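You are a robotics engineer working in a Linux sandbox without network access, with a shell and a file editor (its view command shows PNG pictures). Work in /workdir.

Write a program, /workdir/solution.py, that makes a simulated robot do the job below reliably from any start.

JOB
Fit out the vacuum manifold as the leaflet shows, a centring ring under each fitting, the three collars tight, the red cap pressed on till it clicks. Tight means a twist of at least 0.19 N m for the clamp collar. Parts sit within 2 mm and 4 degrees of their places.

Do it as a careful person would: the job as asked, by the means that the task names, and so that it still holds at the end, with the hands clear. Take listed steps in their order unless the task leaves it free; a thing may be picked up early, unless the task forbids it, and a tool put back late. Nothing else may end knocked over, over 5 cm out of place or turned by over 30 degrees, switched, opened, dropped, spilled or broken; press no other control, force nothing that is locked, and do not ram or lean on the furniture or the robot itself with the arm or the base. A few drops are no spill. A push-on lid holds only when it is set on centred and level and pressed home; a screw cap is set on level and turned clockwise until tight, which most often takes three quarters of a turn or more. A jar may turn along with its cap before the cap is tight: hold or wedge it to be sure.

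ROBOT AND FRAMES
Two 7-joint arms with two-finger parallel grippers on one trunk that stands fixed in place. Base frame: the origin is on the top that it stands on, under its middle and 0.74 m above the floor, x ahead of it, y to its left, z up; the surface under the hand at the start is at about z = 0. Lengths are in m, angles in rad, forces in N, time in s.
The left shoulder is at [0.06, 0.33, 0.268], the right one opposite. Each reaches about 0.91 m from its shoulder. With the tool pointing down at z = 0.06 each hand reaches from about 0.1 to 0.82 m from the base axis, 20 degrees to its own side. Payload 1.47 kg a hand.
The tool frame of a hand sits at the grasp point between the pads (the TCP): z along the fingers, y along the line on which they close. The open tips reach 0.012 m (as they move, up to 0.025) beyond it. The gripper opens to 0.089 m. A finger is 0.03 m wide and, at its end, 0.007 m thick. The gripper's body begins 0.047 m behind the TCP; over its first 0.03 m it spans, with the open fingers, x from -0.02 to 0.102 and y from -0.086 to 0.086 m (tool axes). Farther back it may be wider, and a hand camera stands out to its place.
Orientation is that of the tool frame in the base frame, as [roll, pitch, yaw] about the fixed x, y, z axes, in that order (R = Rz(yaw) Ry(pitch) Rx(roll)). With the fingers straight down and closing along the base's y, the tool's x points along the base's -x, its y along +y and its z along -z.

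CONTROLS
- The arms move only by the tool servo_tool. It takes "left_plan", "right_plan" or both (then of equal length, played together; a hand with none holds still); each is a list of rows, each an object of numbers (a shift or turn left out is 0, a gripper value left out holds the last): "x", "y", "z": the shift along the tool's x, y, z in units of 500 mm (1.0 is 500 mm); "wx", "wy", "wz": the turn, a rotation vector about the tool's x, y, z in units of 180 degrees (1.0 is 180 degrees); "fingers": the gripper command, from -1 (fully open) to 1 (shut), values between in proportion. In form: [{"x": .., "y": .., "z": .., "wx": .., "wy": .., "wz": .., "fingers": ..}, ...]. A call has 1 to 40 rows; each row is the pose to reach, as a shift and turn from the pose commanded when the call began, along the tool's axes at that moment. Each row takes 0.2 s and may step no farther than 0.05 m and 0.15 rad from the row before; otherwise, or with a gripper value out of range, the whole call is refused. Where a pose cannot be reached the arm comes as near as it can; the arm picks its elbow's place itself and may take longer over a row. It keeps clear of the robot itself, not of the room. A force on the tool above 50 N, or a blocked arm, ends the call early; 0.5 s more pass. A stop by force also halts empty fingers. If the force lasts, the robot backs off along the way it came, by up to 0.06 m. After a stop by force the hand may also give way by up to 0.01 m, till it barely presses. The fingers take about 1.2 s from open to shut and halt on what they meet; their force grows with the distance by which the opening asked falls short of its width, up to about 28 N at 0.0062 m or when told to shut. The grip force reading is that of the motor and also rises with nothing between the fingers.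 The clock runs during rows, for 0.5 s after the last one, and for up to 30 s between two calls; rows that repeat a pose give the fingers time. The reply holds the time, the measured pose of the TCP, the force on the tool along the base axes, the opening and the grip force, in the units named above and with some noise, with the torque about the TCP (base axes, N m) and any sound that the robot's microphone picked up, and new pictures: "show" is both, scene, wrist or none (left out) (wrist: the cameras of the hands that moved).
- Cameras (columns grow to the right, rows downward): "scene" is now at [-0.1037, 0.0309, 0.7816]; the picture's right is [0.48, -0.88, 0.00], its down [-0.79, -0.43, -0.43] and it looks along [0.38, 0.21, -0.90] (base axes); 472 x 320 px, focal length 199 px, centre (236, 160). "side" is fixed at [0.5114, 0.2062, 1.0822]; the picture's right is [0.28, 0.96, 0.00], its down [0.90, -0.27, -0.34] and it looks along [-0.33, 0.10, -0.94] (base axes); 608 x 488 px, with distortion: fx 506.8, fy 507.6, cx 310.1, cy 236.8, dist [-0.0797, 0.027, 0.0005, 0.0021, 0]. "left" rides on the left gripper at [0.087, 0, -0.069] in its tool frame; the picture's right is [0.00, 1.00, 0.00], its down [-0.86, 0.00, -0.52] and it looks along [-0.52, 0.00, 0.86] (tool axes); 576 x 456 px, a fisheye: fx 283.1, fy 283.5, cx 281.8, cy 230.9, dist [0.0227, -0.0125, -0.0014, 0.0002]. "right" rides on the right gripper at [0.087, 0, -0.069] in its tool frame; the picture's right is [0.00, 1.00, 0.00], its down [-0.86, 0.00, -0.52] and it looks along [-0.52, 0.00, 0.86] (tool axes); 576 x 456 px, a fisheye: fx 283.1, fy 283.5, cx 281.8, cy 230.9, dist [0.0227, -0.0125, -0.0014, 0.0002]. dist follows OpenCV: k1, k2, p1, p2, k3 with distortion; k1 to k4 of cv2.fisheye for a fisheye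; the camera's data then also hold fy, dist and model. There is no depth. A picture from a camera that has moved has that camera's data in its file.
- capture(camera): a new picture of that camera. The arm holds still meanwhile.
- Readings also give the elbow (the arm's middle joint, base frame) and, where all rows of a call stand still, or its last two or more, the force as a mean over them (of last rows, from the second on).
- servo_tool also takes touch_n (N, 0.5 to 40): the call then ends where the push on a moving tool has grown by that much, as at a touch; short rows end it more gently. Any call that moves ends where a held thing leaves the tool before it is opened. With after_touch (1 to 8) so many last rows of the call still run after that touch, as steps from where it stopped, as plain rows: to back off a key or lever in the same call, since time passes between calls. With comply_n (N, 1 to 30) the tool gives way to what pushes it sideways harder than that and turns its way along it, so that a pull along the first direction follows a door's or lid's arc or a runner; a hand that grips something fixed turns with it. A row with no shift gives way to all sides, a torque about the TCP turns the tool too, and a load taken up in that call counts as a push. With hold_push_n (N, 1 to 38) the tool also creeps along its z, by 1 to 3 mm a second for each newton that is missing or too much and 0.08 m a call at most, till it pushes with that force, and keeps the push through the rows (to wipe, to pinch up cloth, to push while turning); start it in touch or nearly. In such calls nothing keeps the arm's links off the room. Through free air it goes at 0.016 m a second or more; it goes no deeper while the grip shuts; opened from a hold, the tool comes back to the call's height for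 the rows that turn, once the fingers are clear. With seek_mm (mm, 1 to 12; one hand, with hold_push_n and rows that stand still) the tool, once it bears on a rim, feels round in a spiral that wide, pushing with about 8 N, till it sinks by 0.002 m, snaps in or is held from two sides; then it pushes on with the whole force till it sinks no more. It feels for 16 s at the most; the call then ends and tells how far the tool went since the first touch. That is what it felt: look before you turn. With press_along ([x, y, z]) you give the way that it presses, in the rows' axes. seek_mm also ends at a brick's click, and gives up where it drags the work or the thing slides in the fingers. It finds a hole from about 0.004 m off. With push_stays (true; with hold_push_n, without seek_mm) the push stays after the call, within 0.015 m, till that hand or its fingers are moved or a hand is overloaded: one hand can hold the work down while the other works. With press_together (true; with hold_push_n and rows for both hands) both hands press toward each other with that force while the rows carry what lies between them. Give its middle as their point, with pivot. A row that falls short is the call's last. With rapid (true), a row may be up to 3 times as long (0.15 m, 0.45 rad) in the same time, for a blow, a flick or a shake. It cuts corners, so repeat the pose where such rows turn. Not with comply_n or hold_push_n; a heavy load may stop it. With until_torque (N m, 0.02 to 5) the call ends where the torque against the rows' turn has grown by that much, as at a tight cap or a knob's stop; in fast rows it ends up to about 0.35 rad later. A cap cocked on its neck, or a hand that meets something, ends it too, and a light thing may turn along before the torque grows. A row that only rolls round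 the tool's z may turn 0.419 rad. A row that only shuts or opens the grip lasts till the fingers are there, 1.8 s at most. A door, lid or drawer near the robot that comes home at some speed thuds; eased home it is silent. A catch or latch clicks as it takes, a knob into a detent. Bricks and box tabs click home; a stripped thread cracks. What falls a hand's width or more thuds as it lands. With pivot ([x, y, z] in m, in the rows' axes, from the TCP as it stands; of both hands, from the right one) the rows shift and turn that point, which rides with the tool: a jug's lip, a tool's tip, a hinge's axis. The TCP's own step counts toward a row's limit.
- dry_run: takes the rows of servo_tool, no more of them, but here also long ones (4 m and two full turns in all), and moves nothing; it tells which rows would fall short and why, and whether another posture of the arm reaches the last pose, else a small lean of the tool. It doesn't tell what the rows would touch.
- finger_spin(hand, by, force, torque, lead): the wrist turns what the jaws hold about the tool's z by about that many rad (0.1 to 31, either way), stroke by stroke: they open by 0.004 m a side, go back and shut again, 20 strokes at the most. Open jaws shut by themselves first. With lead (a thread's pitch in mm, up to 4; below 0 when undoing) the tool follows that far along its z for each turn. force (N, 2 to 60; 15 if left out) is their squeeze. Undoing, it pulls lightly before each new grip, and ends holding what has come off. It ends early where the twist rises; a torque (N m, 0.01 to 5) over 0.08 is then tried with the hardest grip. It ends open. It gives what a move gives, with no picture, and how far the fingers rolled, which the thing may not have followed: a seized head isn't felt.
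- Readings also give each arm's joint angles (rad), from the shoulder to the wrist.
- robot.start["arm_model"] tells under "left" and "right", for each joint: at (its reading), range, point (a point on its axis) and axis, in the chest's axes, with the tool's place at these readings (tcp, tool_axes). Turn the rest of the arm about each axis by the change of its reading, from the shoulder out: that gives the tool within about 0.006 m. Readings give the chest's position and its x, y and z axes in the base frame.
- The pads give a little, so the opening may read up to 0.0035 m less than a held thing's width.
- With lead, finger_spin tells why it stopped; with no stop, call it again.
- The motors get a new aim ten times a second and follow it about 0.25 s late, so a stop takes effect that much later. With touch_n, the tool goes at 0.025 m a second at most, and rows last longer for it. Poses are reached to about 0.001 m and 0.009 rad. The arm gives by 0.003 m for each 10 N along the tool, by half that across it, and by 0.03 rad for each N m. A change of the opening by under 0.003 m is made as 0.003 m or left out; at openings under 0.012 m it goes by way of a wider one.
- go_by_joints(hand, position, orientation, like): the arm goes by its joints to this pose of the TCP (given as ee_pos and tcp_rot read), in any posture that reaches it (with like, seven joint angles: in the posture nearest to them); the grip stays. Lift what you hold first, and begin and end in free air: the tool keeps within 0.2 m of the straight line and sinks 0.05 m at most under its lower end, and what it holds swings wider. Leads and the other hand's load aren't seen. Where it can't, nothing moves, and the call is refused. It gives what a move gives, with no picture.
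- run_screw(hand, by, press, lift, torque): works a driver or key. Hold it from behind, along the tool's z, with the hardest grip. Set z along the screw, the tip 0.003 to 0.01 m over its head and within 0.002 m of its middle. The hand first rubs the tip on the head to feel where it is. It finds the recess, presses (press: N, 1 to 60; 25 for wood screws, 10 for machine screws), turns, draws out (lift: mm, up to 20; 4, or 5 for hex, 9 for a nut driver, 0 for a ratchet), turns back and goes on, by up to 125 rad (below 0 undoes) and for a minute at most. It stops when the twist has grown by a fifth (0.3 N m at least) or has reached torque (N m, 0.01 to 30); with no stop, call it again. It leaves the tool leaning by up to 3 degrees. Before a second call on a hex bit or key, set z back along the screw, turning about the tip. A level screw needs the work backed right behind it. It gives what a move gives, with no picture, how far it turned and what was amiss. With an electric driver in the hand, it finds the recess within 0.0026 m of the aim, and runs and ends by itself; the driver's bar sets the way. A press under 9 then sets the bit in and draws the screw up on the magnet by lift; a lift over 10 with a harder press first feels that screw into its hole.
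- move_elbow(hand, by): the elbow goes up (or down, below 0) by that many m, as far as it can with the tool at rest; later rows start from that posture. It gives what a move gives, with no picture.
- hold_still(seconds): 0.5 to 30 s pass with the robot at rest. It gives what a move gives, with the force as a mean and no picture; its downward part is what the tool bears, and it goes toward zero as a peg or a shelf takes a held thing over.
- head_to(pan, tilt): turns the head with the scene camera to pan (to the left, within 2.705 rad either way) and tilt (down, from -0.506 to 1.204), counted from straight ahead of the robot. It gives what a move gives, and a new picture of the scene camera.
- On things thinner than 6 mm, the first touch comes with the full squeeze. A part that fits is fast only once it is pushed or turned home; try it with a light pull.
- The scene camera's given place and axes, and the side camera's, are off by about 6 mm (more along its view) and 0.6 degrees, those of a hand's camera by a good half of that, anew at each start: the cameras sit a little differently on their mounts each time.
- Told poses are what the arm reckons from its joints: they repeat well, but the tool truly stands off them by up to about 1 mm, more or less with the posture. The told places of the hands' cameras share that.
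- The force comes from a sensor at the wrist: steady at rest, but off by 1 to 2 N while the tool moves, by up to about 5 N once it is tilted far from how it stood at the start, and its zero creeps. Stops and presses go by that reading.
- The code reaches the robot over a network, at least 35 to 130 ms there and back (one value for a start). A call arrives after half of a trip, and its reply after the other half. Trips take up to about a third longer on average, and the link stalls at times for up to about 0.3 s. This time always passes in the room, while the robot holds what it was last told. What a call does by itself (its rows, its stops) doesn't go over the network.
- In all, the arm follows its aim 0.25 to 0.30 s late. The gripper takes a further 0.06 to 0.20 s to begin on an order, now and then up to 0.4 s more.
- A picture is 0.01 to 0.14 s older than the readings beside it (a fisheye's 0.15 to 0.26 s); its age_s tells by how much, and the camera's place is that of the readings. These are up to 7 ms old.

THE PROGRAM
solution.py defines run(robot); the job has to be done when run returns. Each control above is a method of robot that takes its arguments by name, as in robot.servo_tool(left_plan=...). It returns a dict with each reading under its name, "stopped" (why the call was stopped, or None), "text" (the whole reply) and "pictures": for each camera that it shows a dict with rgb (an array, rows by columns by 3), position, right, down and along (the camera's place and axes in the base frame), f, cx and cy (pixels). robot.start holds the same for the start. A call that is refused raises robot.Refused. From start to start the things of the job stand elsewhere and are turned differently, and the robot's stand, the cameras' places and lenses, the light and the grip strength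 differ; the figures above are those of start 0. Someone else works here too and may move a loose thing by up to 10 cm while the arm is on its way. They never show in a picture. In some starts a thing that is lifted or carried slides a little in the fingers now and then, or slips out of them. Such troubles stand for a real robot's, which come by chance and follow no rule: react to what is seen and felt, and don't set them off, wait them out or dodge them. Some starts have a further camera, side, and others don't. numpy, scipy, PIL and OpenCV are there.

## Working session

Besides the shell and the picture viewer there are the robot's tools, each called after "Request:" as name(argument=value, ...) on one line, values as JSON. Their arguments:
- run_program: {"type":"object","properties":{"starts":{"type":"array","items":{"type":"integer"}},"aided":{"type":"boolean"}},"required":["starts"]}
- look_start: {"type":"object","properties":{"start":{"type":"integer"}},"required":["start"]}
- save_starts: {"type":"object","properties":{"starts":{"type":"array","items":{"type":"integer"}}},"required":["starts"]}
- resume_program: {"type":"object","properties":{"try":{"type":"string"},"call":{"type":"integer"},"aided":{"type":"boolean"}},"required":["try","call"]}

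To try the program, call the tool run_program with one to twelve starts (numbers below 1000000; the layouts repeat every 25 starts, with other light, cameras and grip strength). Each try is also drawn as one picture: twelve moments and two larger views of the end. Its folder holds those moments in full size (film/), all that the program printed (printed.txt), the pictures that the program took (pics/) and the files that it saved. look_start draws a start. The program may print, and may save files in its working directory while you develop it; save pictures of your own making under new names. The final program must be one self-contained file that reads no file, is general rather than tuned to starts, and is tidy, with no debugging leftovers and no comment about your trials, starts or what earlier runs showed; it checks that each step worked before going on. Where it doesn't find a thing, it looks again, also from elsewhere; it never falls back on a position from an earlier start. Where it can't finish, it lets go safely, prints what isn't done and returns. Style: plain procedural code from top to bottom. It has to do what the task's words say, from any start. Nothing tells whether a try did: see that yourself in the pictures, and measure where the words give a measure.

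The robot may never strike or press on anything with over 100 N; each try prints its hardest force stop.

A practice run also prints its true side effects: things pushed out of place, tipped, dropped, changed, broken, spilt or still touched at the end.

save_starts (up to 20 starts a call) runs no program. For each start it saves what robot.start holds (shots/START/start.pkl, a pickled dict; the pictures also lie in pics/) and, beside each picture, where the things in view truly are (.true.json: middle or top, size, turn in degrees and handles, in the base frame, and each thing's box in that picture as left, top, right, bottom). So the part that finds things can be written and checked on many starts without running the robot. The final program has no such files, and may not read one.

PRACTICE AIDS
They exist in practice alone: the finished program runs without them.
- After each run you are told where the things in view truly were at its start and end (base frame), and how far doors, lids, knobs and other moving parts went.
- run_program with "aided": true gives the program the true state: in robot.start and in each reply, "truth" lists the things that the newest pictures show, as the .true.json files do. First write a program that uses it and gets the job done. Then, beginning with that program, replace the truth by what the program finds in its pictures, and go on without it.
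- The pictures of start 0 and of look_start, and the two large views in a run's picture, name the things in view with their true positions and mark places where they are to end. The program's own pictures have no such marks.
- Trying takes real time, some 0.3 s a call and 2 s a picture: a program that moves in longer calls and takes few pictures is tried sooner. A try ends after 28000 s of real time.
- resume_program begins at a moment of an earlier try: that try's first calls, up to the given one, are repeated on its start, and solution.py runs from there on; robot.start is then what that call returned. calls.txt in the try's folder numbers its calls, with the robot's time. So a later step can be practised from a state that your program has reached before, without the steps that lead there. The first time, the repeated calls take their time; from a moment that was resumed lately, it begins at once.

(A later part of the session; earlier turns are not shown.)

Request:
run_program(starts=[200,201,202,203,204,205,206,207,208,209,210,211], aided=false)

```text
start 200: the program ran to its end; ended at 1073 s after 639 calls; force stops 0; side effects: none; picture: runs/029_start200/film.png
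truly, at the start (base frame, m): centring ring middle [0.218, 0.585, 0.021], turned -89.0 degrees; gauge head middle [0.414, 0.55, 0.035], turned -71.0 degrees; centring ring middle [0.22, 0.515, 0.021], turned -89.0 degrees; vent valve middle [0.159, 0.204, 0.028], turned 100.0 degrees; centring ring middle [0.222, 0.445, 0.021], turned -89.0 degrees; hose nozzle middle [0.079, 0.422, 0.027], turned 116.0 degrees; clamp collar middle [0.146, 0.084, 0.011], turned 93.0 degrees; clamp collar middle [0.128, -0.144, 0.011], turned -121.0 degrees; clamp collar middle [0.343, 0.324, 0.011], turned 102.0 degrees; dust cap middle [0.34, 0.216, 0.012], turned -76.0 degrees; leaflet middle [0.56, 0.282, 0.133], turned -89.0 degrees; ring stand middle [0.22, 0.515, 0.011], turned -89.0 degrees
truly, at the end (base frame, m): centring ring middle [0.253, 0.109, 0.076], turned 100.0 degrees; gauge head middle [0.253, 0.291, 0.113], turned -131.0 degrees; centring ring middle [0.253, 0.2, 0.076], turned -119.0 degrees; vent valve middle [0.253, 0.201, 0.106], turned 100.0 degrees; centring ring middle [0.253, 0.29, 0.076], turned 78.0 degrees; hose nozzle middle [0.253, 0.109, 0.105], turned 41.0 degrees; clamp collar middle [0.253, 0.2, 0.078], turned -3.0 degrees; clamp collar middle [0.253, 0.11, 0.078], turned -126.0 degrees; clamp collar middle [0.253, 0.29, 0.078], turned -9.0 degrees; dust cap middle [0.253, 0.109, 0.126], turned -61.0 degrees
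Setback: the ring slipped out of the fingers.
Setback: the left arm stopped (left hand): the held thing left the tool; the commanded pose is now the measured one.
Setback: the collar slipped out of the fingers.
The manifold is fitted out.

start 201: the program ran to its end; ended at 1007 s after 577 calls; force stops 0; side effects: none; picture: runs/029_start201/film.png
truly, at the start (base frame, m): centring ring middle [0.105, -0.06, 0.021], turned -11.0 degrees; gauge head middle [0.038, -0.112, 0.035], turned 68.0 degrees; centring ring middle [0.174, -0.073, 0.021], turned -11.0 degrees; vent valve middle [0.38, -0.178, 0.028], turned -41.0 degrees; centring ring middle [0.243, -0.086, 0.021], turned -11.0 degrees; hose nozzle middle [0.091, 0.072, 0.027], turned 55.0 degrees; clamp collar middle [0.533, -0.367, 0.011], turned -134.0 degrees; clamp collar middle [0.414, -0.319, 0.011], turned 156.0 degrees; clamp collar middle [0.289, -0.428, 0.011], turned -149.0 degrees; dust cap middle [0.456, -0.545, 0.012], turned 48.0 degrees; leaflet middle [0.527, -0.029, 0.133], turned -57.0 degrees
truly, at the end (base frame, m): centring ring middle [0.313, -0.309, 0.076], turned -24.0 degrees; gauge head middle [0.187, -0.182, 0.113], turned 65.0 degrees; centring ring middle [0.186, -0.182, 0.076], turned 1.0 degrees; vent valve middle [0.249, -0.246, 0.106], turned -56.0 degrees; centring ring middle [0.249, -0.246, 0.076], turned -27.0 degrees; hose nozzle middle [0.313, -0.309, 0.105], turned -2.0 degrees; clamp collar middle [0.313, -0.309, 0.078], turned -108.0 degrees; clamp collar middle [0.186, -0.182, 0.078], turned 159.0 degrees; clamp collar middle [0.25, -0.245, 0.078], turned 161.0 degrees; dust cap middle [0.313, -0.309, 0.126], turned 75.0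 degrees
Setback: the nozzle is not between the fingers.
The manifold is fitted out.

start 202: the program ran to its end; ended at 1142 s after 638 calls; force stops 0; side effects: none; picture: runs/029_start202/film.png
truly, at the start (base frame, m): centring ring middle [0.429, 0.476, 0.021], turned -115.0 degrees; gauge head middle [0.357, 0.172, 0.035], turned -98.0 degrees; centring ring middle [0.4, 0.413, 0.021], turned -115.0 degrees; vent valve middle [0.166, 0.251, 0.028], turned -79.0 degrees; centring ring middle [0.371, 0.349, 0.021], turned -115.0 degrees; hose nozzle middle [0.558, 0.581, 0.027], turned 102.0 degrees; clamp collar middle [0.134, -0.02, 0.011], turned -71.0 degrees; clamp collar middle [0.228, 0.055, 0.011], turned 128.0 degrees; clamp collar middle [0.401, 0.104, 0.011], turned 137.0 degrees; dust cap middle [0.135, 0.201, 0.012], turned -21.0 degrees; ring stand middle [0.4, 0.413, 0.011], turned -115.0 degrees; leaflet middle [0.611, -0.011, 0.133], turned -134.0 degrees
truly, at the end (base frame, m): centring ring middle [0.186, 0.111, 0.076], turned -127.0 degrees; gauge head middle [0.314, 0.238, 0.113], turned -68.0 degrees; centring ring middle [0.313, 0.238, 0.076], turned -159.0 degrees; vent valve middle [0.249, 0.175, 0.106], turned -19.0 degrees; centring ring middle [0.25, 0.175, 0.076], turned -81.0 degrees; hose nozzle middle [0.186, 0.11, 0.105], turned 28.0 degrees; clamp collar middle [0.186, 0.111, 0.078], turned -10.0 degrees; clamp collar middle [0.25, 0.175, 0.078], turned -177.0 degrees; clamp collar middle [0.313, 0.238, 0.078], turned 169.0 degrees; dust cap middle [0.186, 0.11, 0.126], turned 9.0 degrees
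Setback: the ring does not sit right on port 1.
The manifold is fitted out.

start 203: the program ran to its end; ended at 993 s after 562 calls; force stops 0; side effects: none; picture: runs/029_start203/film.png
truly, at the start (base frame, m): centring ring middle [0.215, 0.61, 0.021], turned -76.0 degrees; gauge head middle [0.359, 0.495, 0.035], turned 62.0 degrees; centring ring middle [0.232, 0.542, 0.021], turned -76.0 degrees; vent valve middle [0.08, 0.598, 0.028], turned -137.0 degrees; centring ring middle [0.249, 0.474, 0.021], turned -76.0 degrees; hose nozzle middle [0.402, 0.579, 0.027], turned -66.0 degrees; clamp collar middle [0.205, 0.006, 0.011], turned 138.0 degrees; clamp collar middle [0.346, 0.156, 0.011], turned 14.0 degrees; clamp collar middle [0.258, -0.239, 0.011], turned 104.0 degrees; dust cap middle [0.097, 0.001, 0.012], turned -141.0 degrees; leaflet middle [0.557, 0.115, 0.133], turned -103.0 degrees; ring stand middle [0.232, 0.542, 0.011], turned -76.0 degrees
truly, at the end (base frame, m): centring ring middle [0.253, 0.109, 0.076], turned -165.0 degrees; gauge head middle [0.253, 0.291, 0.113], turned 17.0 degrees; centring ring middle [0.253, 0.2, 0.076], turned -152.0 degrees; vent valve middle [0.254, 0.2, 0.106], turned 118.0 degrees; centring ring middle [0.254, 0.29, 0.076], turned 135.0 degrees; hose nozzle middle [0.253, 0.109, 0.105], turned 168.0 degrees; clamp collar middle [0.253, 0.2, 0.078], turned 101.0 degrees; clamp collar middle [0.253, 0.29, 0.078], turned 84.0 degrees; clamp collar middle [0.253, 0.11, 0.078], turned 99.0 degrees; dust cap middle [0.253, 0.109, 0.126], turned -51.0 degrees
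Setback: the left arm stopped (left hand): the held thing left the tool; the commanded pose is now the measured one.
The manifold is fitted out.

start 204: the program ran to its end; ended at 1083 s after 621 calls; force stops 0; side effects: none; picture: runs/029_start204/film.png
truly, at the start (base frame, m): centring ring middle [0.445, 0.507, 0.021], turned -133.0 degrees; gauge head middle [0.401, 0.1, 0.035], turned 36.0 degrees; centring ring middle [0.396, 0.456, 0.021], turned -133.0 degrees; vent valve middle [0.478, 0.423, 0.028], turned -78.0 degrees; centring ring middle [0.348, 0.406, 0.021], turned -133.0 degrees; hose nozzle middle [0.596, 0.341, 0.027], turned 49.0 degrees; clamp collar middle [0.194, 0.272, 0.011], turned 51.0 degrees; clamp collar middle [0.215, 0.034, 0.011], turned 64.0 degrees; clamp collar middle [0.127, 0.184, 0.011], turned 115.0 degrees; dust cap middle [0.099, 0.017, 0.012], turned -133.0 degrees; leaflet middle [0.543, -0.045, 0.133], turned -147.0 degrees; ring stand middle [0.396, 0.456, 0.011], turned -133.0 degrees
truly, at the end (base frame, m): centring ring middle [0.186, 0.111, 0.076], turned 168.0 degrees; gauge head middle [0.313, 0.238, 0.113], turned 36.0 degrees; centring ring middle [0.25, 0.175, 0.076], turned -163.0 degrees; vent valve middle [0.251, 0.175, 0.106], turned -108.0 degrees; centring ring middle [0.313, 0.238, 0.076], turned -153.0 degrees; hose nozzle middle [0.187, 0.111, 0.105], turned -10.0 degrees; clamp collar middle [0.313, 0.238, 0.078], turned 61.0 degrees; clamp collar middle [0.186, 0.111, 0.078], turned -77.0 degrees; clamp collar middle [0.25, 0.175, 0.078], turned -16.0 degrees; dust cap middle [0.187, 0.111, 0.126], turned -18.0 degrees
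Setback: the ring slipped out of the fingers.
Setback: the gauge is not between the fingers.
The manifold is fitted out.

start 205: the program ran to its end; ended at 966 s after 560 calls; force stops 0; side effects: none; picture: runs/029_start205/film.png
truly, at the start (base frame, m): centring ring middle [0.556, 0.395, 0.021], turned -149.0 degrees; gauge head middle [0.183, 0.225, 0.035], turned -7.0 degrees; centring ring middle [0.496, 0.358, 0.021], turned -149.0 degrees; vent valve middle [0.326, 0.452, 0.028], turned 143.0 degrees; centring ring middle [0.436, 0.322, 0.021], turned -149.0 degrees; hose nozzle middle [0.422, 0.171, 0.027], turned 67.0 degrees; clamp collar middle [0.293, 0.096, 0.011], turned 173.0 degrees; clamp collar middle [0.06, -0.087, 0.011], turned -153.0 degrees; clamp collar middle [0.114, 0.007, 0.011], turned 69.0 degrees; dust cap middle [0.244, 0.007, 0.012], turned -170.0 degrees; leaflet middle [0.495, -0.113, 0.133], turned -134.0 degrees; ring stand middle [0.496, 0.358, 0.011], turned -149.0 degrees
truly, at the end (base frame, m): centring ring middle [0.186, 0.111, 0.076], turned 135.0 degrees; gauge head middle [0.313, 0.239, 0.113], turned 52.0 degrees; centring ring middle [0.25, 0.174, 0.076], turned 135.0 degrees; vent valve middle [0.25, 0.174, 0.106], turned 84.0 degrees; centring ring middle [0.313, 0.239, 0.076], turned -179.0 degrees; hose nozzle middle [0.186, 0.111, 0.105], turned 50.0 degrees; clamp collar middle [0.313, 0.238, 0.078], turned -162.0 degrees; clamp collar middle [0.186, 0.111, 0.078], turned -138.0 degrees; clamp collar middle [0.25, 0.175, 0.078], turned -140.0 degrees; dust cap middle [0.186, 0.111, 0.126], turned 176.0 degrees
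Setback: the nozzle is not between the fingers.
The manifold is fitted out.

start 206: the program ran to its end; ended at 1057 s after 576 calls; force stops 0; side effects: none; picture: runs/029_start206/film.png
truly, at the start (base frame, m): centring ring middle [0.445, 0.575, 0.021], turned -118.0 degrees; gauge head middle [0.518, 0.29, 0.035], turned 7.0 degrees; centring ring middle [0.412, 0.513, 0.021], turned -118.0 degrees; vent valve middle [0.475, 0.193, 0.028], turned -8.0 degrees; centring ring middle [0.379, 0.452, 0.021], turned -118.0 degrees; hose nozzle middle [0.576, 0.599, 0.027], turned -9.0 degrees; clamp collar middle [0.163, -0.055, 0.011], turned 77.0 degrees; clamp collar middle [0.073, 0.099, 0.011], turned 77.0 degrees; clamp collar middle [0.238, 0.029, 0.011], turned 85.0 degrees; dust cap middle [0.105, 0.011, 0.012], turned 128.0 degrees; ring stand middle [0.412, 0.513, 0.011], turned -118.0 degrees; leaflet middle [0.473, -0.066, 0.133], turned -136.0 degrees
truly, at the end (base frame, m): centring ring middle [0.186, 0.182, 0.076], turned 123.0 degrees; gauge head middle [0.314, 0.309, 0.113], turned 7.0 degrees; centring ring middle [0.25, 0.245, 0.076], turned 166.0 degrees; vent valve middle [0.25, 0.246, 0.106], turned 7.0 degrees; centring ring middle [0.314, 0.309, 0.076], turned 162.0 degrees; hose nozzle middle [0.186, 0.181, 0.105], turned -115.0 degrees; clamp collar middle [0.186, 0.182, 0.078], turned 91.0 degrees; clamp collar middle [0.313, 0.309, 0.078], turned 72.0 degrees; clamp collar middle [0.25, 0.245, 0.078], turned 110.0 degrees; dust cap middle [0.186, 0.181, 0.126], turned 173.0 degrees
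Setback: the fingers met something on their way to the collar.
Setback: the collar has turned in the fingers.
The manifold is fitted out.

start 207: the program ran to its end; ended at 998 s after 552 calls; force stops 0; side effects: none; picture: runs/029_start207/film.png
truly, at the start (base frame, m): centring ring middle [0.129, -0.045, 0.021], turned -40.0 degrees; gauge head middle [0.102, -0.125, 0.035], turned 48.0 degrees; centring ring middle [0.183, -0.09, 0.021], turned -40.0 degrees; vent valve middle [-0.12, -0.068, 0.028], turned 74.0 degrees; centring ring middle [0.237, -0.134, 0.021], turned -40.0 degrees; hose nozzle middle [0.212, 0.022, 0.027], turned -107.0 degrees; clamp collar middle [0.242, -0.473, 0.011], turned -109.0 degrees; clamp collar middle [0.448, -0.294, 0.011], turned -62.0 degrees; clamp collar middle [0.513, -0.373, 0.011], turned -94.0 degrees; dust cap middle [0.449, -0.495, 0.012], turned -148.0 degrees; leaflet middle [0.56, -0.025, 0.133], turned -50.0 degrees; ring stand middle [0.183, -0.089, 0.011], turned -40.0 degrees
truly, at the end (base frame, m): centring ring middle [0.313, -0.309, 0.076], turned -40.0 degrees; gauge head middle [0.186, -0.182, 0.113], turned 48.0 degrees; centring ring middle [0.25, -0.245, 0.076], turned -39.0 degrees; vent valve middle [0.25, -0.245, 0.106], turned -105.0 degrees; centring ring middle [0.186, -0.182, 0.076], turned -9.0 degrees; hose nozzle middle [0.314, -0.308, 0.105], turned -153.0 degrees; clamp collar middle [0.25, -0.245, 0.078], turned -48.0 degrees; clamp collar middle [0.186, -0.182, 0.078], turned -49.0 degrees; clamp collar middle [0.313, -0.309, 0.078], turned -57.0 degrees; dust cap middle [0.314, -0.308, 0.126], turned -133.0 degrees
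The manifold is fitted out.

start 208: the program ran to its end; ended at 947 s after 539 calls; force stops 0; side effects: none; picture: runs/029_start208/film.png
truly, at the start (base frame, m): centring ring middle [0.49, 0.436, 0.021], turned -140.0 degrees; gauge head middle [0.529, 0.56, 0.035], turned -156.0 degrees; centring ring middle [0.436, 0.391, 0.021], turned -140.0 degrees; vent valve middle [0.232, 0.348, 0.028], turned -115.0 degrees; centring ring middle [0.382, 0.346, 0.021], turned -140.0 degrees; hose nozzle middle [0.478, 0.198, 0.027], turned -158.0 degrees; clamp collar middle [0.289, -0.146, 0.011], turned 128.0 degrees; clamp collar middle [0.215, -0.097, 0.011], turned 42.0 degrees; clamp collar middle [0.371, 0.15, 0.011], turned 24.0 degrees; dust cap middle [0.262, 0.04, 0.012], turned 64.0 degrees; leaflet middle [0.614, -0.029, 0.133], turned -134.0 degrees; ring stand middle [0.436, 0.391, 0.011], turned -140.0 degrees
truly, at the end (base frame, m): centring ring middle [0.186, 0.111, 0.076], turned 145.0 degrees; gauge head middle [0.313, 0.238, 0.113], turned 144.0 degrees; centring ring middle [0.25, 0.175, 0.076], turned 146.0 degrees; vent valve middle [0.25, 0.175, 0.106], turned -130.0 degrees; centring ring middle [0.313, 0.238, 0.076], turned -154.0 degrees; hose nozzle middle [0.186, 0.111, 0.105], turned -114.0 degrees; clamp collar middle [0.186, 0.111, 0.078], turned 110.0 degrees; clamp collar middle [0.25, 0.175, 0.078], turned 109.0 degrees; clamp collar middle [0.313, 0.238, 0.078], turned 41.0 degrees; dust cap middle [0.186, 0.111, 0.126], turned 94.0 degrees
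The manifold is fitted out.

start 209: the program ran to its end; ended at 1026 s after 574 calls; force stops 0; side effects: none; picture: runs/029_start209/film.png
truly, at the start (base frame, m): centring ring middle [0.474, 0.539, 0.021], turned -161.0 degrees; gauge head middle [0.233, 0.363, 0.035], turned -129.0 degrees; centring ring middle [0.408, 0.516, 0.021], turned -161.0 degrees; vent valve middle [0.466, 0.673, 0.028], turned -109.0 degrees; centring ring middle [0.342, 0.493, 0.021], turned -161.0 degrees; hose nozzle middle [0.544, 0.592, 0.027], turned 168.0 degrees; clamp collar middle [0.326, 0.056, 0.011], turned 35.0 degrees; clamp collar middle [-0.098, 0.101, 0.011], turned -47.0 degrees; clamp collar middle [0.107, 0.226, 0.011], turned -122.0 degrees; dust cap middle [0.19, 0.025, 0.012], turned 53.0 degrees; leaflet middle [0.48, -0.027, 0.133], turned -133.0 degrees; ring stand middle [0.408, 0.516, 0.011], turned -161.0 degrees
truly, at the end (base frame, m): centring ring middle [0.186, 0.181, 0.076], turned 80.0 degrees; gauge head middle [0.313, 0.309, 0.113], turned -160.0 degrees; centring ring middle [0.25, 0.245, 0.076], turned 124.0 degrees; vent valve middle [0.25, 0.245, 0.106], turned -140.0 degrees; centring ring middle [0.313, 0.309, 0.076], turned 138.0 degrees; hose nozzle middle [0.186, 0.181, 0.105], turned 108.0 degrees; clamp collar middle [0.25, 0.245, 0.078], turned 61.0 degrees; clamp collar middle [0.186, 0.182, 0.078], turned 99.0 degrees; clamp collar middle [0.313, 0.309, 0.078], turned 7.0 degrees; dust cap middle [0.186, 0.181, 0.126], turned 53.0 degrees
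Setback: the valve is not between the fingers.
The manifold is fitted out.

start 210: the program ran to its end; ended at 1057 s after 594 calls; force stops 0; side effects: none; picture: runs/029_start210/film.png
truly, at the start (base frame, m): centring ring middle [0.096, 0.131, 0.021], turned -85.0 degrees; gauge head middle [0.333, 0.257, 0.035], turned -15.0 degrees; centring ring middle [0.102, 0.061, 0.021], turned -85.0 degrees; vent valve middle [0.23, 0.108, 0.028], turned 156.0 degrees; centring ring middle [0.108, -0.008, 0.021], turned -85.0 degrees; hose nozzle middle [-0.018, 0.119, 0.027], turned -96.0 degrees; clamp collar middle [0.351, -0.259, 0.011], turned 84.0 degrees; clamp collar middle [0.223, -0.41, 0.011], turned -175.0 degrees; clamp collar middle [0.045, -0.469, 0.011], turned -85.0 degrees; dust cap middle [0.357, -0.189, 0.012], turned 174.0 degrees; leaflet middle [0.55, -0.116, 0.133], turned -107.0 degrees
truly, at the end (base frame, m): centring ring middle [0.203, -0.151, 0.076], turned -164.0 degrees; gauge head middle [0.203, -0.06, 0.113], turned -15.0 degrees; centring ring middle [0.203, -0.06, 0.076], turned -10.0 degrees; vent valve middle [0.203, -0.151, 0.106], turned 91.0 degrees; centring ring middle [0.203, -0.24, 0.076], turned -14.0 degrees; hose nozzle middle [0.202, -0.24, 0.105], turned -95.0 degrees; clamp collar middle [0.203, -0.06, 0.078], turned -176.0 degrees; clamp collar middle [0.203, -0.15, 0.078], turned 162.0 degrees; clamp collar middle [0.203, -0.24, 0.078], turned 62.0 degrees; dust cap middle [0.202, -0.24, 0.126], turned 129.0 degrees
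Setback: the ring does not sit right on port 1.
The manifold is fitted out.

start 211: the program ran to its end; ended at 902 s after 510 calls; force stops 0; side effects: none; picture: runs/029_start211/film.png
truly, at the start (base frame, m): centring ring middle [0.484, 0.462, 0.021], turned -127.0 degrees; gauge head middle [0.546, 0.303, 0.035], turned -41.0 degrees; centring ring middle [0.442, 0.407, 0.021], turned -127.0 degrees; vent valve middle [0.34, 0.182, 0.028], turned -7.0 degrees; centring ring middle [0.4, 0.351, 0.021], turned -127.0 degrees; hose nozzle middle [0.24, 0.346, 0.027], turned 174.0 degrees; clamp collar middle [0.091, 0.223, 0.011], turned 132.0 degrees; clamp collar middle [0.137, -0.026, 0.011], turned 137.0 degrees; clamp collar middle [0.453, 0.141, 0.011], turned -89.0 degrees; dust cap middle [0.231, -0.06, 0.012], turned 77.0 degrees; leaflet middle [0.518, -0.021, 0.133], turned -136.0 degrees; ring stand middle [0.442, 0.407, 0.011], turned -127.0 degrees
truly, at the end (base frame, m): centring ring middle [0.186, 0.111, 0.076], turned -172.0 degrees; gauge head middle [0.313, 0.239, 0.113], turned -71.0 degrees; centring ring middle [0.25, 0.175, 0.076], turned 175.0 degrees; vent valve middle [0.25, 0.175, 0.106], turned -67.0 degrees; centring ring middle [0.313, 0.239, 0.076], turned -156.0 degrees; hose nozzle middle [0.185, 0.111, 0.105], turned 174.0 degrees; clamp collar middle [0.25, 0.175, 0.078], turned -130.0 degrees; clamp collar middle [0.186, 0.111, 0.078], turned -114.0 degrees; clamp collar middle [0.313, 0.238, 0.078], turned -63.0 degrees; dust cap middle [0.185, 0.111, 0.126], turned 77.0 degrees
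The manifold is fitted out.
```

```bash
cd /workdir && cmp solution.py final_028.py && cmp solution.py runs/029_start206/solution.py && echo same
```

```text
same
```

View /workdir/runs/029_start206/film.png

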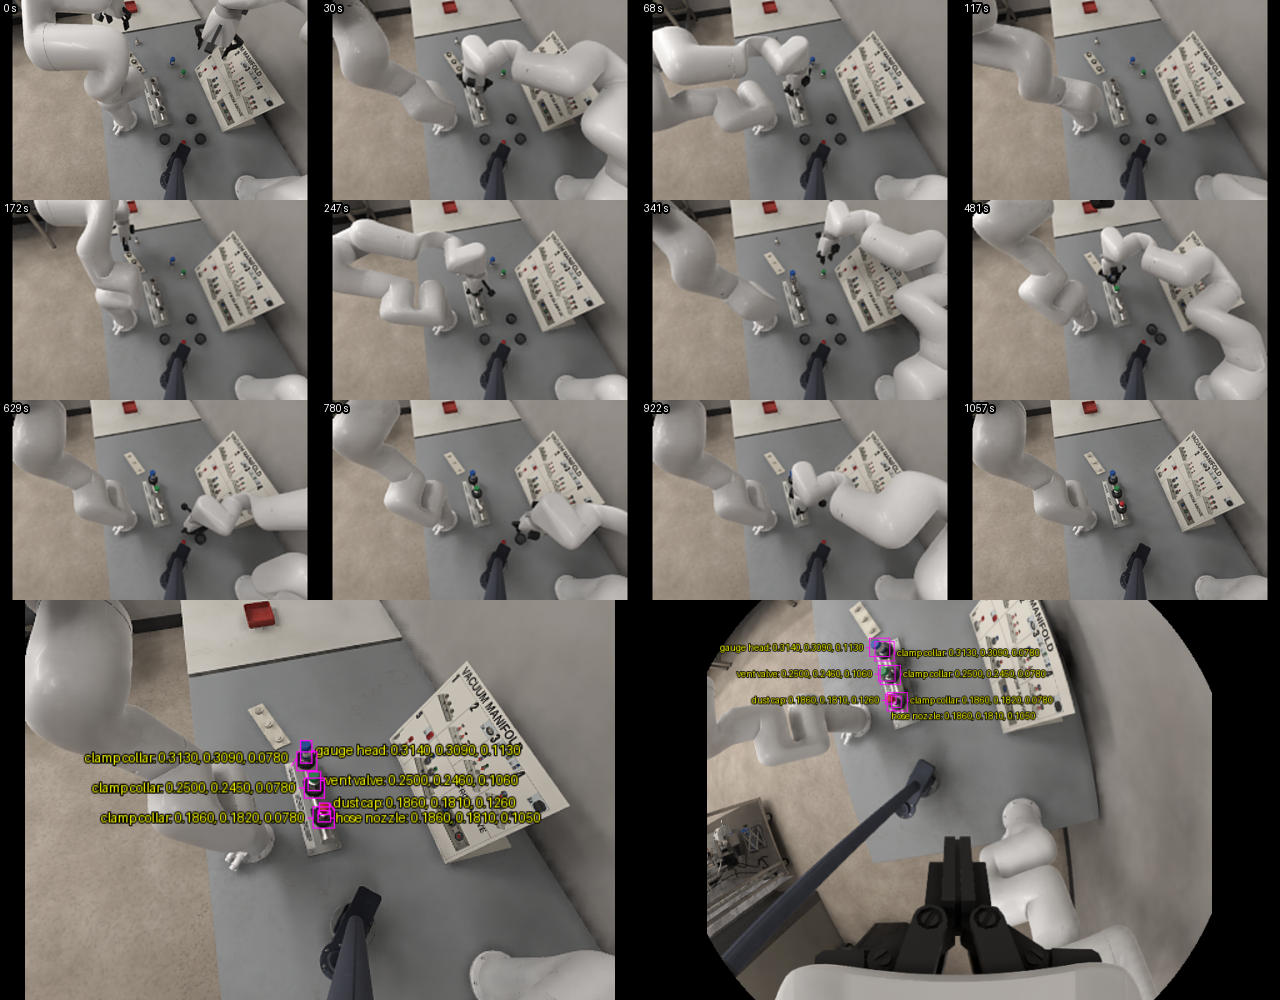

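Request:
run_program(starts=[212,213,214,215,216,218,219,220,221,222,223,224], aided=false)

```text
start 212: the program ran to its end; ended at 973 s after 568 calls; force stops 0; side effects: none; picture: runs/030_start212/film.png
truly, at the start (base frame, m): centring ring middle [0.441, 0.494, 0.021], turned -139.0 degrees; gauge head middle [0.416, 0.133, 0.035], turned -53.0 degrees; centring ring middle [0.387, 0.448, 0.021], turned -139.0 degrees; vent valve middle [0.537, 0.321, 0.028], turned 143.0 degrees; centring ring middle [0.334, 0.402, 0.021], turned -139.0 degrees; hose nozzle middle [0.338, 0.155, 0.027], turned 81.0 degrees; clamp collar middle [0.08, -0.098, 0.011], turned 101.0 degrees; clamp collar middle [-0.136, 0.056, 0.011], turned -175.0 degrees; clamp collar middle [0.136, 0.021, 0.011], turned 28.0 degrees; dust cap middle [0.105, 0.212, 0.012], turned 40.0 degrees; leaflet middle [0.505, 0.001, 0.133], turned -136.0 degrees; ring stand middle [0.387, 0.448, 0.011], turned -139.0 degrees
truly, at the end (base frame, m): centring ring middle [0.186, 0.11, 0.076], turned -180.0 degrees; gauge head middle [0.314, 0.239, 0.113], turned -38.0 degrees; centring ring middle [0.25, 0.174, 0.076], turned 180.0 degrees; vent valve middle [0.25, 0.174, 0.106], turned 99.0 degrees; centring ring middle [0.314, 0.239, 0.076], turned -175.0 degrees; hose nozzle middle [0.186, 0.11, 0.105], turned -159.0 degrees; clamp collar middle [0.25, 0.175, 0.078], turned 80.0 degrees; clamp collar middle [0.186, 0.111, 0.078], turned -35.0 degrees; clamp collar middle [0.313, 0.238, 0.078], turned 83.0 degrees; dust cap middle [0.186, 0.11, 0.126], turned -136.0 degrees
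The manifold is fitted out.

start 213: the program ran to its end; ended at 973 s after 535 calls; force stops 0; side effects: none; picture: runs/030_start213/film.png
truly, at the start (base frame, m): centring ring middle [0.465, 0.5, 0.021], turned -136.0 degrees; gauge head middle [0.584, 0.54, 0.035], turned -153.0 degrees; centring ring middle [0.414, 0.452, 0.021], turned -136.0 degrees; vent valve middle [0.231, 0.419, 0.028], turned 153.0 degrees; centring ring middle [0.364, 0.403, 0.021], turned -136.0 degrees; hose nozzle middle [0.455, 0.356, 0.027], turned 82.0 degrees; clamp collar middle [0.151, -0.089, 0.011], turned -61.0 degrees; clamp collar middle [-0.089, 0.106, 0.011], turned -78.0 degrees; clamp collar middle [0.18, 0.065, 0.011], turned -171.0 degrees; dust cap middle [0.233, 0.154, 0.012], turned 37.0 degrees; leaflet middle [0.597, 0.045, 0.133], turned -144.0 degrees; ring stand middle [0.414, 0.452, 0.011], turned -136.0 degrees
truly, at the end (base frame, m): centring ring middle [0.186, 0.181, 0.076], turned 43.0 degrees; gauge head middle [0.313, 0.309, 0.113], turned 176.0 degrees; centring ring middle [0.249, 0.246, 0.076], turned -150.0 degrees; vent valve middle [0.249, 0.246, 0.106], turned 136.0 degrees; centring ring middle [0.313, 0.309, 0.076], turned -165.0 degrees; hose nozzle middle [0.186, 0.181, 0.105], turned 7.0 degrees; clamp collar middle [0.25, 0.245, 0.078], turned -49.0 degrees; clamp collar middle [0.186, 0.182, 0.078], turned 70.0 degrees; clamp collar middle [0.313, 0.309, 0.078], turned 144.0 degrees; dust cap middle [0.186, 0.181, 0.126], turned 127.0 degrees
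The manifold is fitted out.

start 214: the program ran to its end; ended at 885 s after 511 calls; force stops 0; side effects: none; picture: runs/030_start214/film.png
truly, at the start (base frame, m): centring ring middle [0.463, 0.43, 0.021], turned -134.0 degrees; gauge head middle [0.443, 0.116, 0.035], turned -101.0 degrees; centring ring middle [0.414, 0.379, 0.021], turned -134.0 degrees; vent valve middle [0.266, 0.381, 0.028], turned 128.0 degrees; centring ring middle [0.366, 0.329, 0.021], turned -134.0 degrees; hose nozzle middle [0.389, 0.199, 0.027], turned -71.0 degrees; clamp collar middle [0.068, -0.189, 0.011], turned 105.0 degrees; clamp collar middle [0.161, 0.263, 0.011], turned 116.0 degrees; clamp collar middle [0.303, -0.019, 0.011], turned -75.0 degrees; dust cap middle [0.259, 0.109, 0.012], turned -52.0 degrees; leaflet middle [0.517, -0.092, 0.133], turned -140.0 degrees; ring stand middle [0.414, 0.379, 0.011], turned -134.0 degrees
truly, at the end (base frame, m): centring ring middle [0.186, 0.111, 0.076], turned 157.0 degrees; gauge head middle [0.314, 0.238, 0.113], turned -86.0 degrees; centring ring middle [0.25, 0.174, 0.076], turned 136.0 degrees; vent valve middle [0.249, 0.174, 0.106], turned 128.0 degrees; centring ring middle [0.313, 0.238, 0.076], turned -178.0 degrees; hose nozzle middle [0.186, 0.111, 0.105], turned -86.0 degrees; clamp collar middle [0.186, 0.111, 0.078], turned 20.0 degrees; clamp collar middle [0.313, 0.238, 0.078], turned 159.0 degrees; clamp collar middle [0.25, 0.175, 0.078], turned -34.0 degrees; dust cap middle [0.186, 0.111, 0.126], turned -67.0 degrees
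The manifold is fitted out.

start 215: the program ran to its end; ended at 2648 s after 1262 calls; force stops 0; side effects: none; picture: runs/030_start215/film.png
truly, at the start (base frame, m): centring ring middle [0.453, 0.492, 0.021], turned -122.0 degrees; gauge head middle [0.255, 0.073, 0.035], turned 90.0 degrees; centring ring middle [0.417, 0.432, 0.021], turned -122.0 degrees; vent valve middle [0.174, 0.281, 0.028], turned 160.0 degrees; centring ring middle [0.38, 0.373, 0.021], turned -122.0 degrees; hose nozzle middle [0.278, 0.347, 0.027], turned -10.0 degrees; clamp collar middle [0.141, 0.202, 0.011], turned 43.0 degrees; clamp collar middle [-0.118, -0.048, 0.011], turned 67.0 degrees; clamp collar middle [0.271, -0.106, 0.011], turned -23.0 degrees; dust cap middle [0.079, 0.013, 0.012], turned 157.0 degrees; leaflet middle [0.546, 0.07, 0.133], turned -138.0 degrees; ring stand middle [0.417, 0.432, 0.011], turned -122.0 degrees
truly, at the end (base frame, m): centring ring middle [0.186, 0.111, 0.076], turned 162.0 degrees; gauge head middle [0.313, 0.239, 0.113], turned 135.0 degrees; centring ring middle [0.25, 0.175, 0.076], turned 29.0 degrees; vent valve middle [0.249, 0.175, 0.106], turned -140.0 degrees; centring ring middle [0.313, 0.239, 0.076], turned -136.0 degrees; hose nozzle middle [0.24, -0.138, 0.02], turned 39.0 degrees; clamp collar middle [0.313, 0.238, 0.078], turned -21.0 degrees; clamp collar middle [0.227, -0.118, 0.026], turned 30.0 degrees; clamp collar middle [0.25, 0.175, 0.078], turned 78.0 degrees; dust cap middle [0.079, 0.013, 0.012], turned 157.0 degrees
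Setback: the left arm stopped (left hand): the held thing left the tool; the commanded pose is now the measured one.
Setback: the collar does not go down on its seat.
Setback: the collar slipped out of the fingers.
Setback: not found: collar.
Setback: not found: collar.
Setback: not found: collar.
Setback: not found: collar.
Setback: not found: collar.
Giving up: too many tries with the collar.
Not done: collar on PUMP, cap on PUMP.

start 216: the program ran to its end; ended at 921 s after 539 calls; force stops 0; side effects: none; picture: runs/030_start216/film.png
truly, at the start (base frame, m): centring ring middle [0.157, 0.58, 0.021], turned -69.0 degrees; gauge head middle [0.138, 0.218, 0.035], turned -63.0 degrees; centring ring middle [0.182, 0.515, 0.021], turned -69.0 degrees; vent valve middle [0.412, 0.393, 0.028], turned 173.0 degrees; centring ring middle [0.207, 0.45, 0.021], turned -69.0 degrees; hose nozzle middle [0.311, 0.261, 0.027], turned 166.0 degrees; clamp collar middle [0.259, -0.196, 0.011], turned -161.0 degrees; clamp collar middle [0.336, 0.15, 0.011], turned 94.0 degrees; clamp collar middle [0.19, -0.032, 0.011], turned 36.0 degrees; dust cap middle [0.144, 0.101, 0.012], turned 139.0 degrees; leaflet middle [0.552, 0.076, 0.133], turned -89.0 degrees; ring stand middle [0.182, 0.515, 0.011], turned -69.0 degrees
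truly, at the end (base frame, m): centring ring middle [0.253, 0.11, 0.076], turned 164.0 degrees; gauge head middle [0.253, 0.29, 0.113], turned -18.0 degrees; centring ring middle [0.253, 0.199, 0.076], turned -128.0 degrees; vent valve middle [0.254, 0.199, 0.106], turned 158.0 degrees; centring ring middle [0.253, 0.29, 0.076], turned -109.0 degrees; hose nozzle middle [0.253, 0.11, 0.105], turned 133.0 degrees; clamp collar middle [0.253, 0.11, 0.078], turned 177.0 degrees; clamp collar middle [0.253, 0.29, 0.078], turned 173.0 degrees; clamp collar middle [0.253, 0.2, 0.078], turned 33.0 degrees; dust cap middle [0.253, 0.11, 0.126], turned 139.0 degrees
Setback: the nozzle is not between the fingers.
The manifold is fitted out.

start 218: the program ran to its end; ended at 1058 s after 580 calls; force stops 0; side effects: none; picture: runs/030_start218/film.png
truly, at the start (base frame, m): centring ring middle [0.225, 0.45, 0.021], turned -97.0 degrees; gauge head middle [0.085, 0.0, 0.035], turned 170.0 degrees; centring ring middle [0.216, 0.381, 0.021], turned -97.0 degrees; vent valve middle [0.302, 0.185, 0.028], turned 16.0 degrees; centring ring middle [0.208, 0.311, 0.021], turned -97.0 degrees; hose nozzle middle [0.111, 0.181, 0.027], turned 162.0 degrees; clamp collar middle [0.298, -0.264, 0.011], turned -38.0 degrees; clamp collar middle [0.223, -0.138, 0.011], turned -178.0 degrees; clamp collar middle [0.205, -0.223, 0.011], turned -94.0 degrees; dust cap middle [0.278, 0.041, 0.012], turned -81.0 degrees; leaflet middle [0.496, 0.183, 0.133], turned -87.0 degrees; ring stand middle [0.216, 0.381, 0.011], turned -97.0 degrees
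truly, at the end (base frame, m): 
Setback: the right arm stopped (right hand): the held thing left the tool; the commanded pose is now the measured one.
The manifold is fitted out.

start 219: the program ran to its end; ended at 958 s after 546 calls; force stops 0; side effects: none; picture: runs/030_start219/film.png
truly, at the start (base frame, m): centring ring middle [0.483, 0.395, 0.021], turned -100.0 degrees; gauge head middle [0.341, 0.181, 0.035], turned 27.0 degrees; centring ring middle [0.471, 0.326, 0.021], turned -100.0 degrees; vent valve middle [0.601, 0.466, 0.028], turned -79.0 degrees; centring ring middle [0.459, 0.257, 0.021], turned -100.0 degrees; hose nozzle middle [0.34, 0.51, 0.027], turned -61.0 degrees; clamp collar middle [0.094, -0.024, 0.011], turned -131.0 degrees; clamp collar middle [0.038, 0.206, 0.011], turned 133.0 degrees; clamp collar middle [0.393, 0.115, 0.011], turned -75.0 degrees; dust cap middle [0.029, 0.077, 0.012], turned 66.0 degrees; leaflet middle [0.509, -0.139, 0.133], turned -139.0 degrees; ring stand middle [0.471, 0.326, 0.011], turned -100.0 degrees
truly, at the end (base frame, m): centring ring middle [0.186, 0.111, 0.076], turned -174.0 degrees; gauge head middle [0.313, 0.238, 0.113], turned 27.0 degrees; centring ring middle [0.249, 0.175, 0.076], turned -163.0 degrees; vent valve middle [0.249, 0.174, 0.106], turned -125.0 degrees; centring ring middle [0.313, 0.238, 0.076], turned -174.0 degrees; hose nozzle middle [0.186, 0.11, 0.105], turned -151.0 degrees; clamp collar middle [0.186, 0.111, 0.078], turned -163.0 degrees; clamp collar middle [0.25, 0.175, 0.078], turned -66.0 degrees; clamp collar middle [0.313, 0.238, 0.078], turned -50.0 degrees; dust cap middle [0.186, 0.11, 0.126], turned 52.0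 degrees
The manifold is fitted out.

start 220: the program ran to its end; ended at 942 s after 524 calls; force stops 0; side effects: none; picture: runs/030_start220/film.png
truly, at the start (base frame, m): centring ring middle [0.549, 0.378, 0.021], turned -130.0 degrees; gauge head middle [0.195, 0.294, 0.035], turned 76.0 degrees; centring ring middle [0.504, 0.325, 0.021], turned -130.0 degrees; vent valve middle [0.291, 0.415, 0.028], turned 89.0 degrees; centring ring middle [0.46, 0.271, 0.021], turned -130.0 degrees; hose nozzle middle [0.509, 0.571, 0.027], turned 118.0 degrees; clamp collar middle [0.2, -0.08, 0.011], turned -115.0 degrees; clamp collar middle [0.133, 0.187, 0.011], turned 61.0 degrees; clamp collar middle [0.385, 0.199, 0.011], turned 112.0 degrees; dust cap middle [0.141, -0.118, 0.012], turned 43.0 degrees; leaflet middle [0.513, -0.038, 0.133], turned -146.0 degrees; ring stand middle [0.504, 0.325, 0.011], turned -130.0 degrees
truly, at the end (base frame, m): centring ring middle [0.186, 0.111, 0.076], turned -144.0 degrees; gauge head middle [0.314, 0.238, 0.113], turned 86.0 degrees; centring ring middle [0.25, 0.174, 0.076], turned -159.0 degrees; vent valve middle [0.25, 0.174, 0.106], turned 30.0 degrees; centring ring middle [0.314, 0.238, 0.076], turned -143.0 degrees; hose nozzle middle [0.186, 0.11, 0.105], turned 78.0 degrees; clamp collar middle [0.186, 0.111, 0.078], turned -61.0 degrees; clamp collar middle [0.25, 0.175, 0.078], turned 176.0 degrees; clamp collar middle [0.313, 0.238, 0.078], turned -156.0 degrees; dust cap middle [0.186, 0.11, 0.126], turned 89.0 degrees
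Setback: the nozzle is not between the fingers.
The manifold is fitted out.

start 221: the program ran to its end; ended at 961 s after 542 calls; force stops 0; side effects: none; picture: runs/030_start221/film.png
truly, at the start (base frame, m): centring ring middle [0.256, 0.554, 0.021], turned -93.0 degrees; gauge head middle [0.118, 0.441, 0.035], turned -29.0 degrees; centring ring middle [0.252, 0.484, 0.021], turned -93.0 degrees; vent valve middle [0.011, 0.442, 0.028], turned -5.0 degrees; centring ring middle [0.248, 0.414, 0.021], turned -93.0 degrees; hose nozzle middle [0.455, 0.486, 0.027], turned -138.0 degrees; clamp collar middle [0.364, 0.063, 0.011], turned -35.0 degrees; clamp collar middle [0.417, -0.126, 0.011], turned -13.0 degrees; clamp collar middle [0.14, -0.092, 0.011], turned -133.0 degrees; dust cap middle [0.301, 0.137, 0.012], turned -112.0 degrees; leaflet middle [0.614, 0.198, 0.133], turned -104.0 degrees; ring stand middle [0.252, 0.484, 0.011], turned -93.0 degrees
truly, at the end (base frame, m): centring ring middle [0.253, 0.11, 0.076], turned 146.0 degrees; gauge head middle [0.253, 0.291, 0.113], turned -89.0 degrees; centring ring middle [0.253, 0.2, 0.076], turned -125.0 degrees; vent valve middle [0.254, 0.2, 0.106], turned -140.0 degrees; centring ring middle [0.253, 0.29, 0.076], turned -91.0 degrees; hose nozzle middle [0.253, 0.11, 0.105], turned 162.0 degrees; clamp collar middle [0.253, 0.29, 0.078], turned -8.0 degrees; clamp collar middle [0.253, 0.11, 0.078], turned 12.0 degrees; clamp collar middle [0.253, 0.2, 0.078], turned -99.0 degrees; dust cap middle [0.253, 0.11, 0.126], turned 172.0 degrees
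The manifold is fitted out.

start 222: the program ran to its end; ended at 953 s after 534 calls; force stops 0; side effects: none; picture: runs/030_start222/film.png
truly, at the start (base frame, m): centring ring middle [0.42, 0.548, 0.021], turned -101.0 degrees; gauge head middle [0.465, 0.278, 0.035], turned 119.0 degrees; centring ring middle [0.406, 0.479, 0.021], turned -101.0 degrees; vent valve middle [0.445, 0.181, 0.028], turned 138.0 degrees; centring ring middle [0.392, 0.41, 0.021], turned -101.0 degrees; hose nozzle middle [0.536, 0.363, 0.027], turned -110.0 degrees; clamp collar middle [0.093, -0.069, 0.011], turned 148.0 degrees; clamp collar middle [-0.086, 0.089, 0.011], turned 104.0 degrees; clamp collar middle [0.287, 0.123, 0.011], turned -165.0 degrees; dust cap middle [0.164, -0.108, 0.012], turned 11.0 degrees; leaflet middle [0.513, -0.038, 0.133], turned -119.0 degrees; ring stand middle [0.406, 0.479, 0.011], turned -101.0 degrees
truly, at the end (base frame, m): centring ring middle [0.186, 0.111, 0.076], turned 156.0 degrees; gauge head middle [0.314, 0.238, 0.113], turned 90.0 degrees; centring ring middle [0.249, 0.175, 0.076], turned 168.0 degrees; vent valve middle [0.249, 0.174, 0.106], turned 122.0 degrees; centring ring middle [0.313, 0.238, 0.076], turned 167.0 degrees; hose nozzle middle [0.185, 0.11, 0.105], turned -170.0 degrees; clamp collar middle [0.25, 0.175, 0.078], turned -145.0 degrees; clamp collar middle [0.186, 0.111, 0.078], turned 84.0 degrees; clamp collar middle [0.313, 0.238, 0.078], turned -125.0 degrees; dust cap middle [0.185, 0.11, 0.126], turned 26.0 degrees
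The manifold is fitted out.

start 223: the program ran to its end; ended at 880 s after 515 calls; force stops 0; side effects: none; picture: runs/030_start223/film.png
truly, at the start (base frame, m): centring ring middle [0.164, 0.605, 0.021], turned -81.0 degrees; gauge head middle [0.321, 0.366, 0.035], turned -111.0 degrees; centring ring middle [0.175, 0.536, 0.021], turned -81.0 degrees; vent valve middle [0.344, 0.212, 0.028], turned 127.0 degrees; centring ring middle [0.185, 0.467, 0.021], turned -81.0 degrees; hose nozzle middle [0.265, 0.659, 0.027], turned 5.0 degrees; clamp collar middle [0.418, 0.011, 0.011], turned 87.0 degrees; clamp collar middle [0.065, 0.196, 0.011], turned 133.0 degrees; clamp collar middle [0.315, 0.138, 0.011], turned -7.0 degrees; dust cap middle [0.053, -0.175, 0.012], turned 120.0 degrees; leaflet middle [0.578, 0.153, 0.133], turned -85.0 degrees; ring stand middle [0.175, 0.536, 0.011], turned -81.0 degrees
truly, at the end (base frame, m): centring ring middle [0.253, 0.11, 0.076], turned 173.0 degrees; gauge head middle [0.253, 0.29, 0.113], turned -127.0 degrees; centring ring middle [0.254, 0.199, 0.076], turned -171.0 degrees; vent valve middle [0.254, 0.199, 0.106], turned 127.0 degrees; centring ring middle [0.253, 0.29, 0.076], turned -128.0 degrees; hose nozzle middle [0.253, 0.11, 0.105], turned -115.0 degrees; clamp collar middle [0.253, 0.11, 0.078], turned 112.0 degrees; clamp collar middle [0.253, 0.2, 0.078], turned -128.0 degrees; clamp collar middle [0.253, 0.29, 0.078], turned 78.0 degrees; dust cap middle [0.253, 0.11, 0.126], turned -135.0 degrees
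The manifold is fitted out.

start 224: the program ran to its end; ended at 1035 s after 592 calls; force stops 0; side effects: none; picture: runs/030_start224/film.png
truly, at the start (base frame, m): centring ring middle [0.375, 0.547, 0.021], turned -113.0 degrees; gauge head middle [0.376, 0.21, 0.035], turned 37.0 degrees; centring ring middle [0.348, 0.483, 0.021], turned -113.0 degrees; vent valve middle [0.478, 0.324, 0.028], turned 9.0 degrees; centring ring middle [0.321, 0.418, 0.021], turned -113.0 degrees; hose nozzle middle [0.59, 0.358, 0.027], turned -87.0 degrees; clamp collar middle [0.275, 0.017, 0.011], turned -97.0 degrees; clamp collar middle [0.185, 0.285, 0.011], turned -14.0 degrees; clamp collar middle [0.332, 0.138, 0.011], turned -146.0 degrees; dust cap middle [0.128, -0.043, 0.012], turned 174.0 degrees; leaflet middle [0.53, 0.017, 0.133], turned -129.0 degrees; ring stand middle [0.348, 0.483, 0.011], turned -113.0 degrees
truly, at the end (base frame, m): centring ring middle [0.186, 0.111, 0.076], turned 147.0 degrees; gauge head middle [0.314, 0.239, 0.113], turned -22.0 degrees; centring ring middle [0.25, 0.174, 0.076], turned 7.0 degrees; vent valve middle [0.25, 0.174, 0.106], turned -50.0 degrees; centring ring middle [0.313, 0.239, 0.076], turned -107.0 degrees; hose nozzle middle [0.186, 0.111, 0.105], turned -178.0 degrees; clamp collar middle [0.186, 0.111, 0.078], turned -58.0 degrees; clamp collar middle [0.25, 0.175, 0.078], turned 56.0 degrees; clamp collar middle [0.313, 0.238, 0.078], turned -32.0 degrees; dust cap middle [0.186, 0.111, 0.126], turned 70.0 degrees
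Setback: the ring does not sit right on port 2.
The manifold is fitted out.
```

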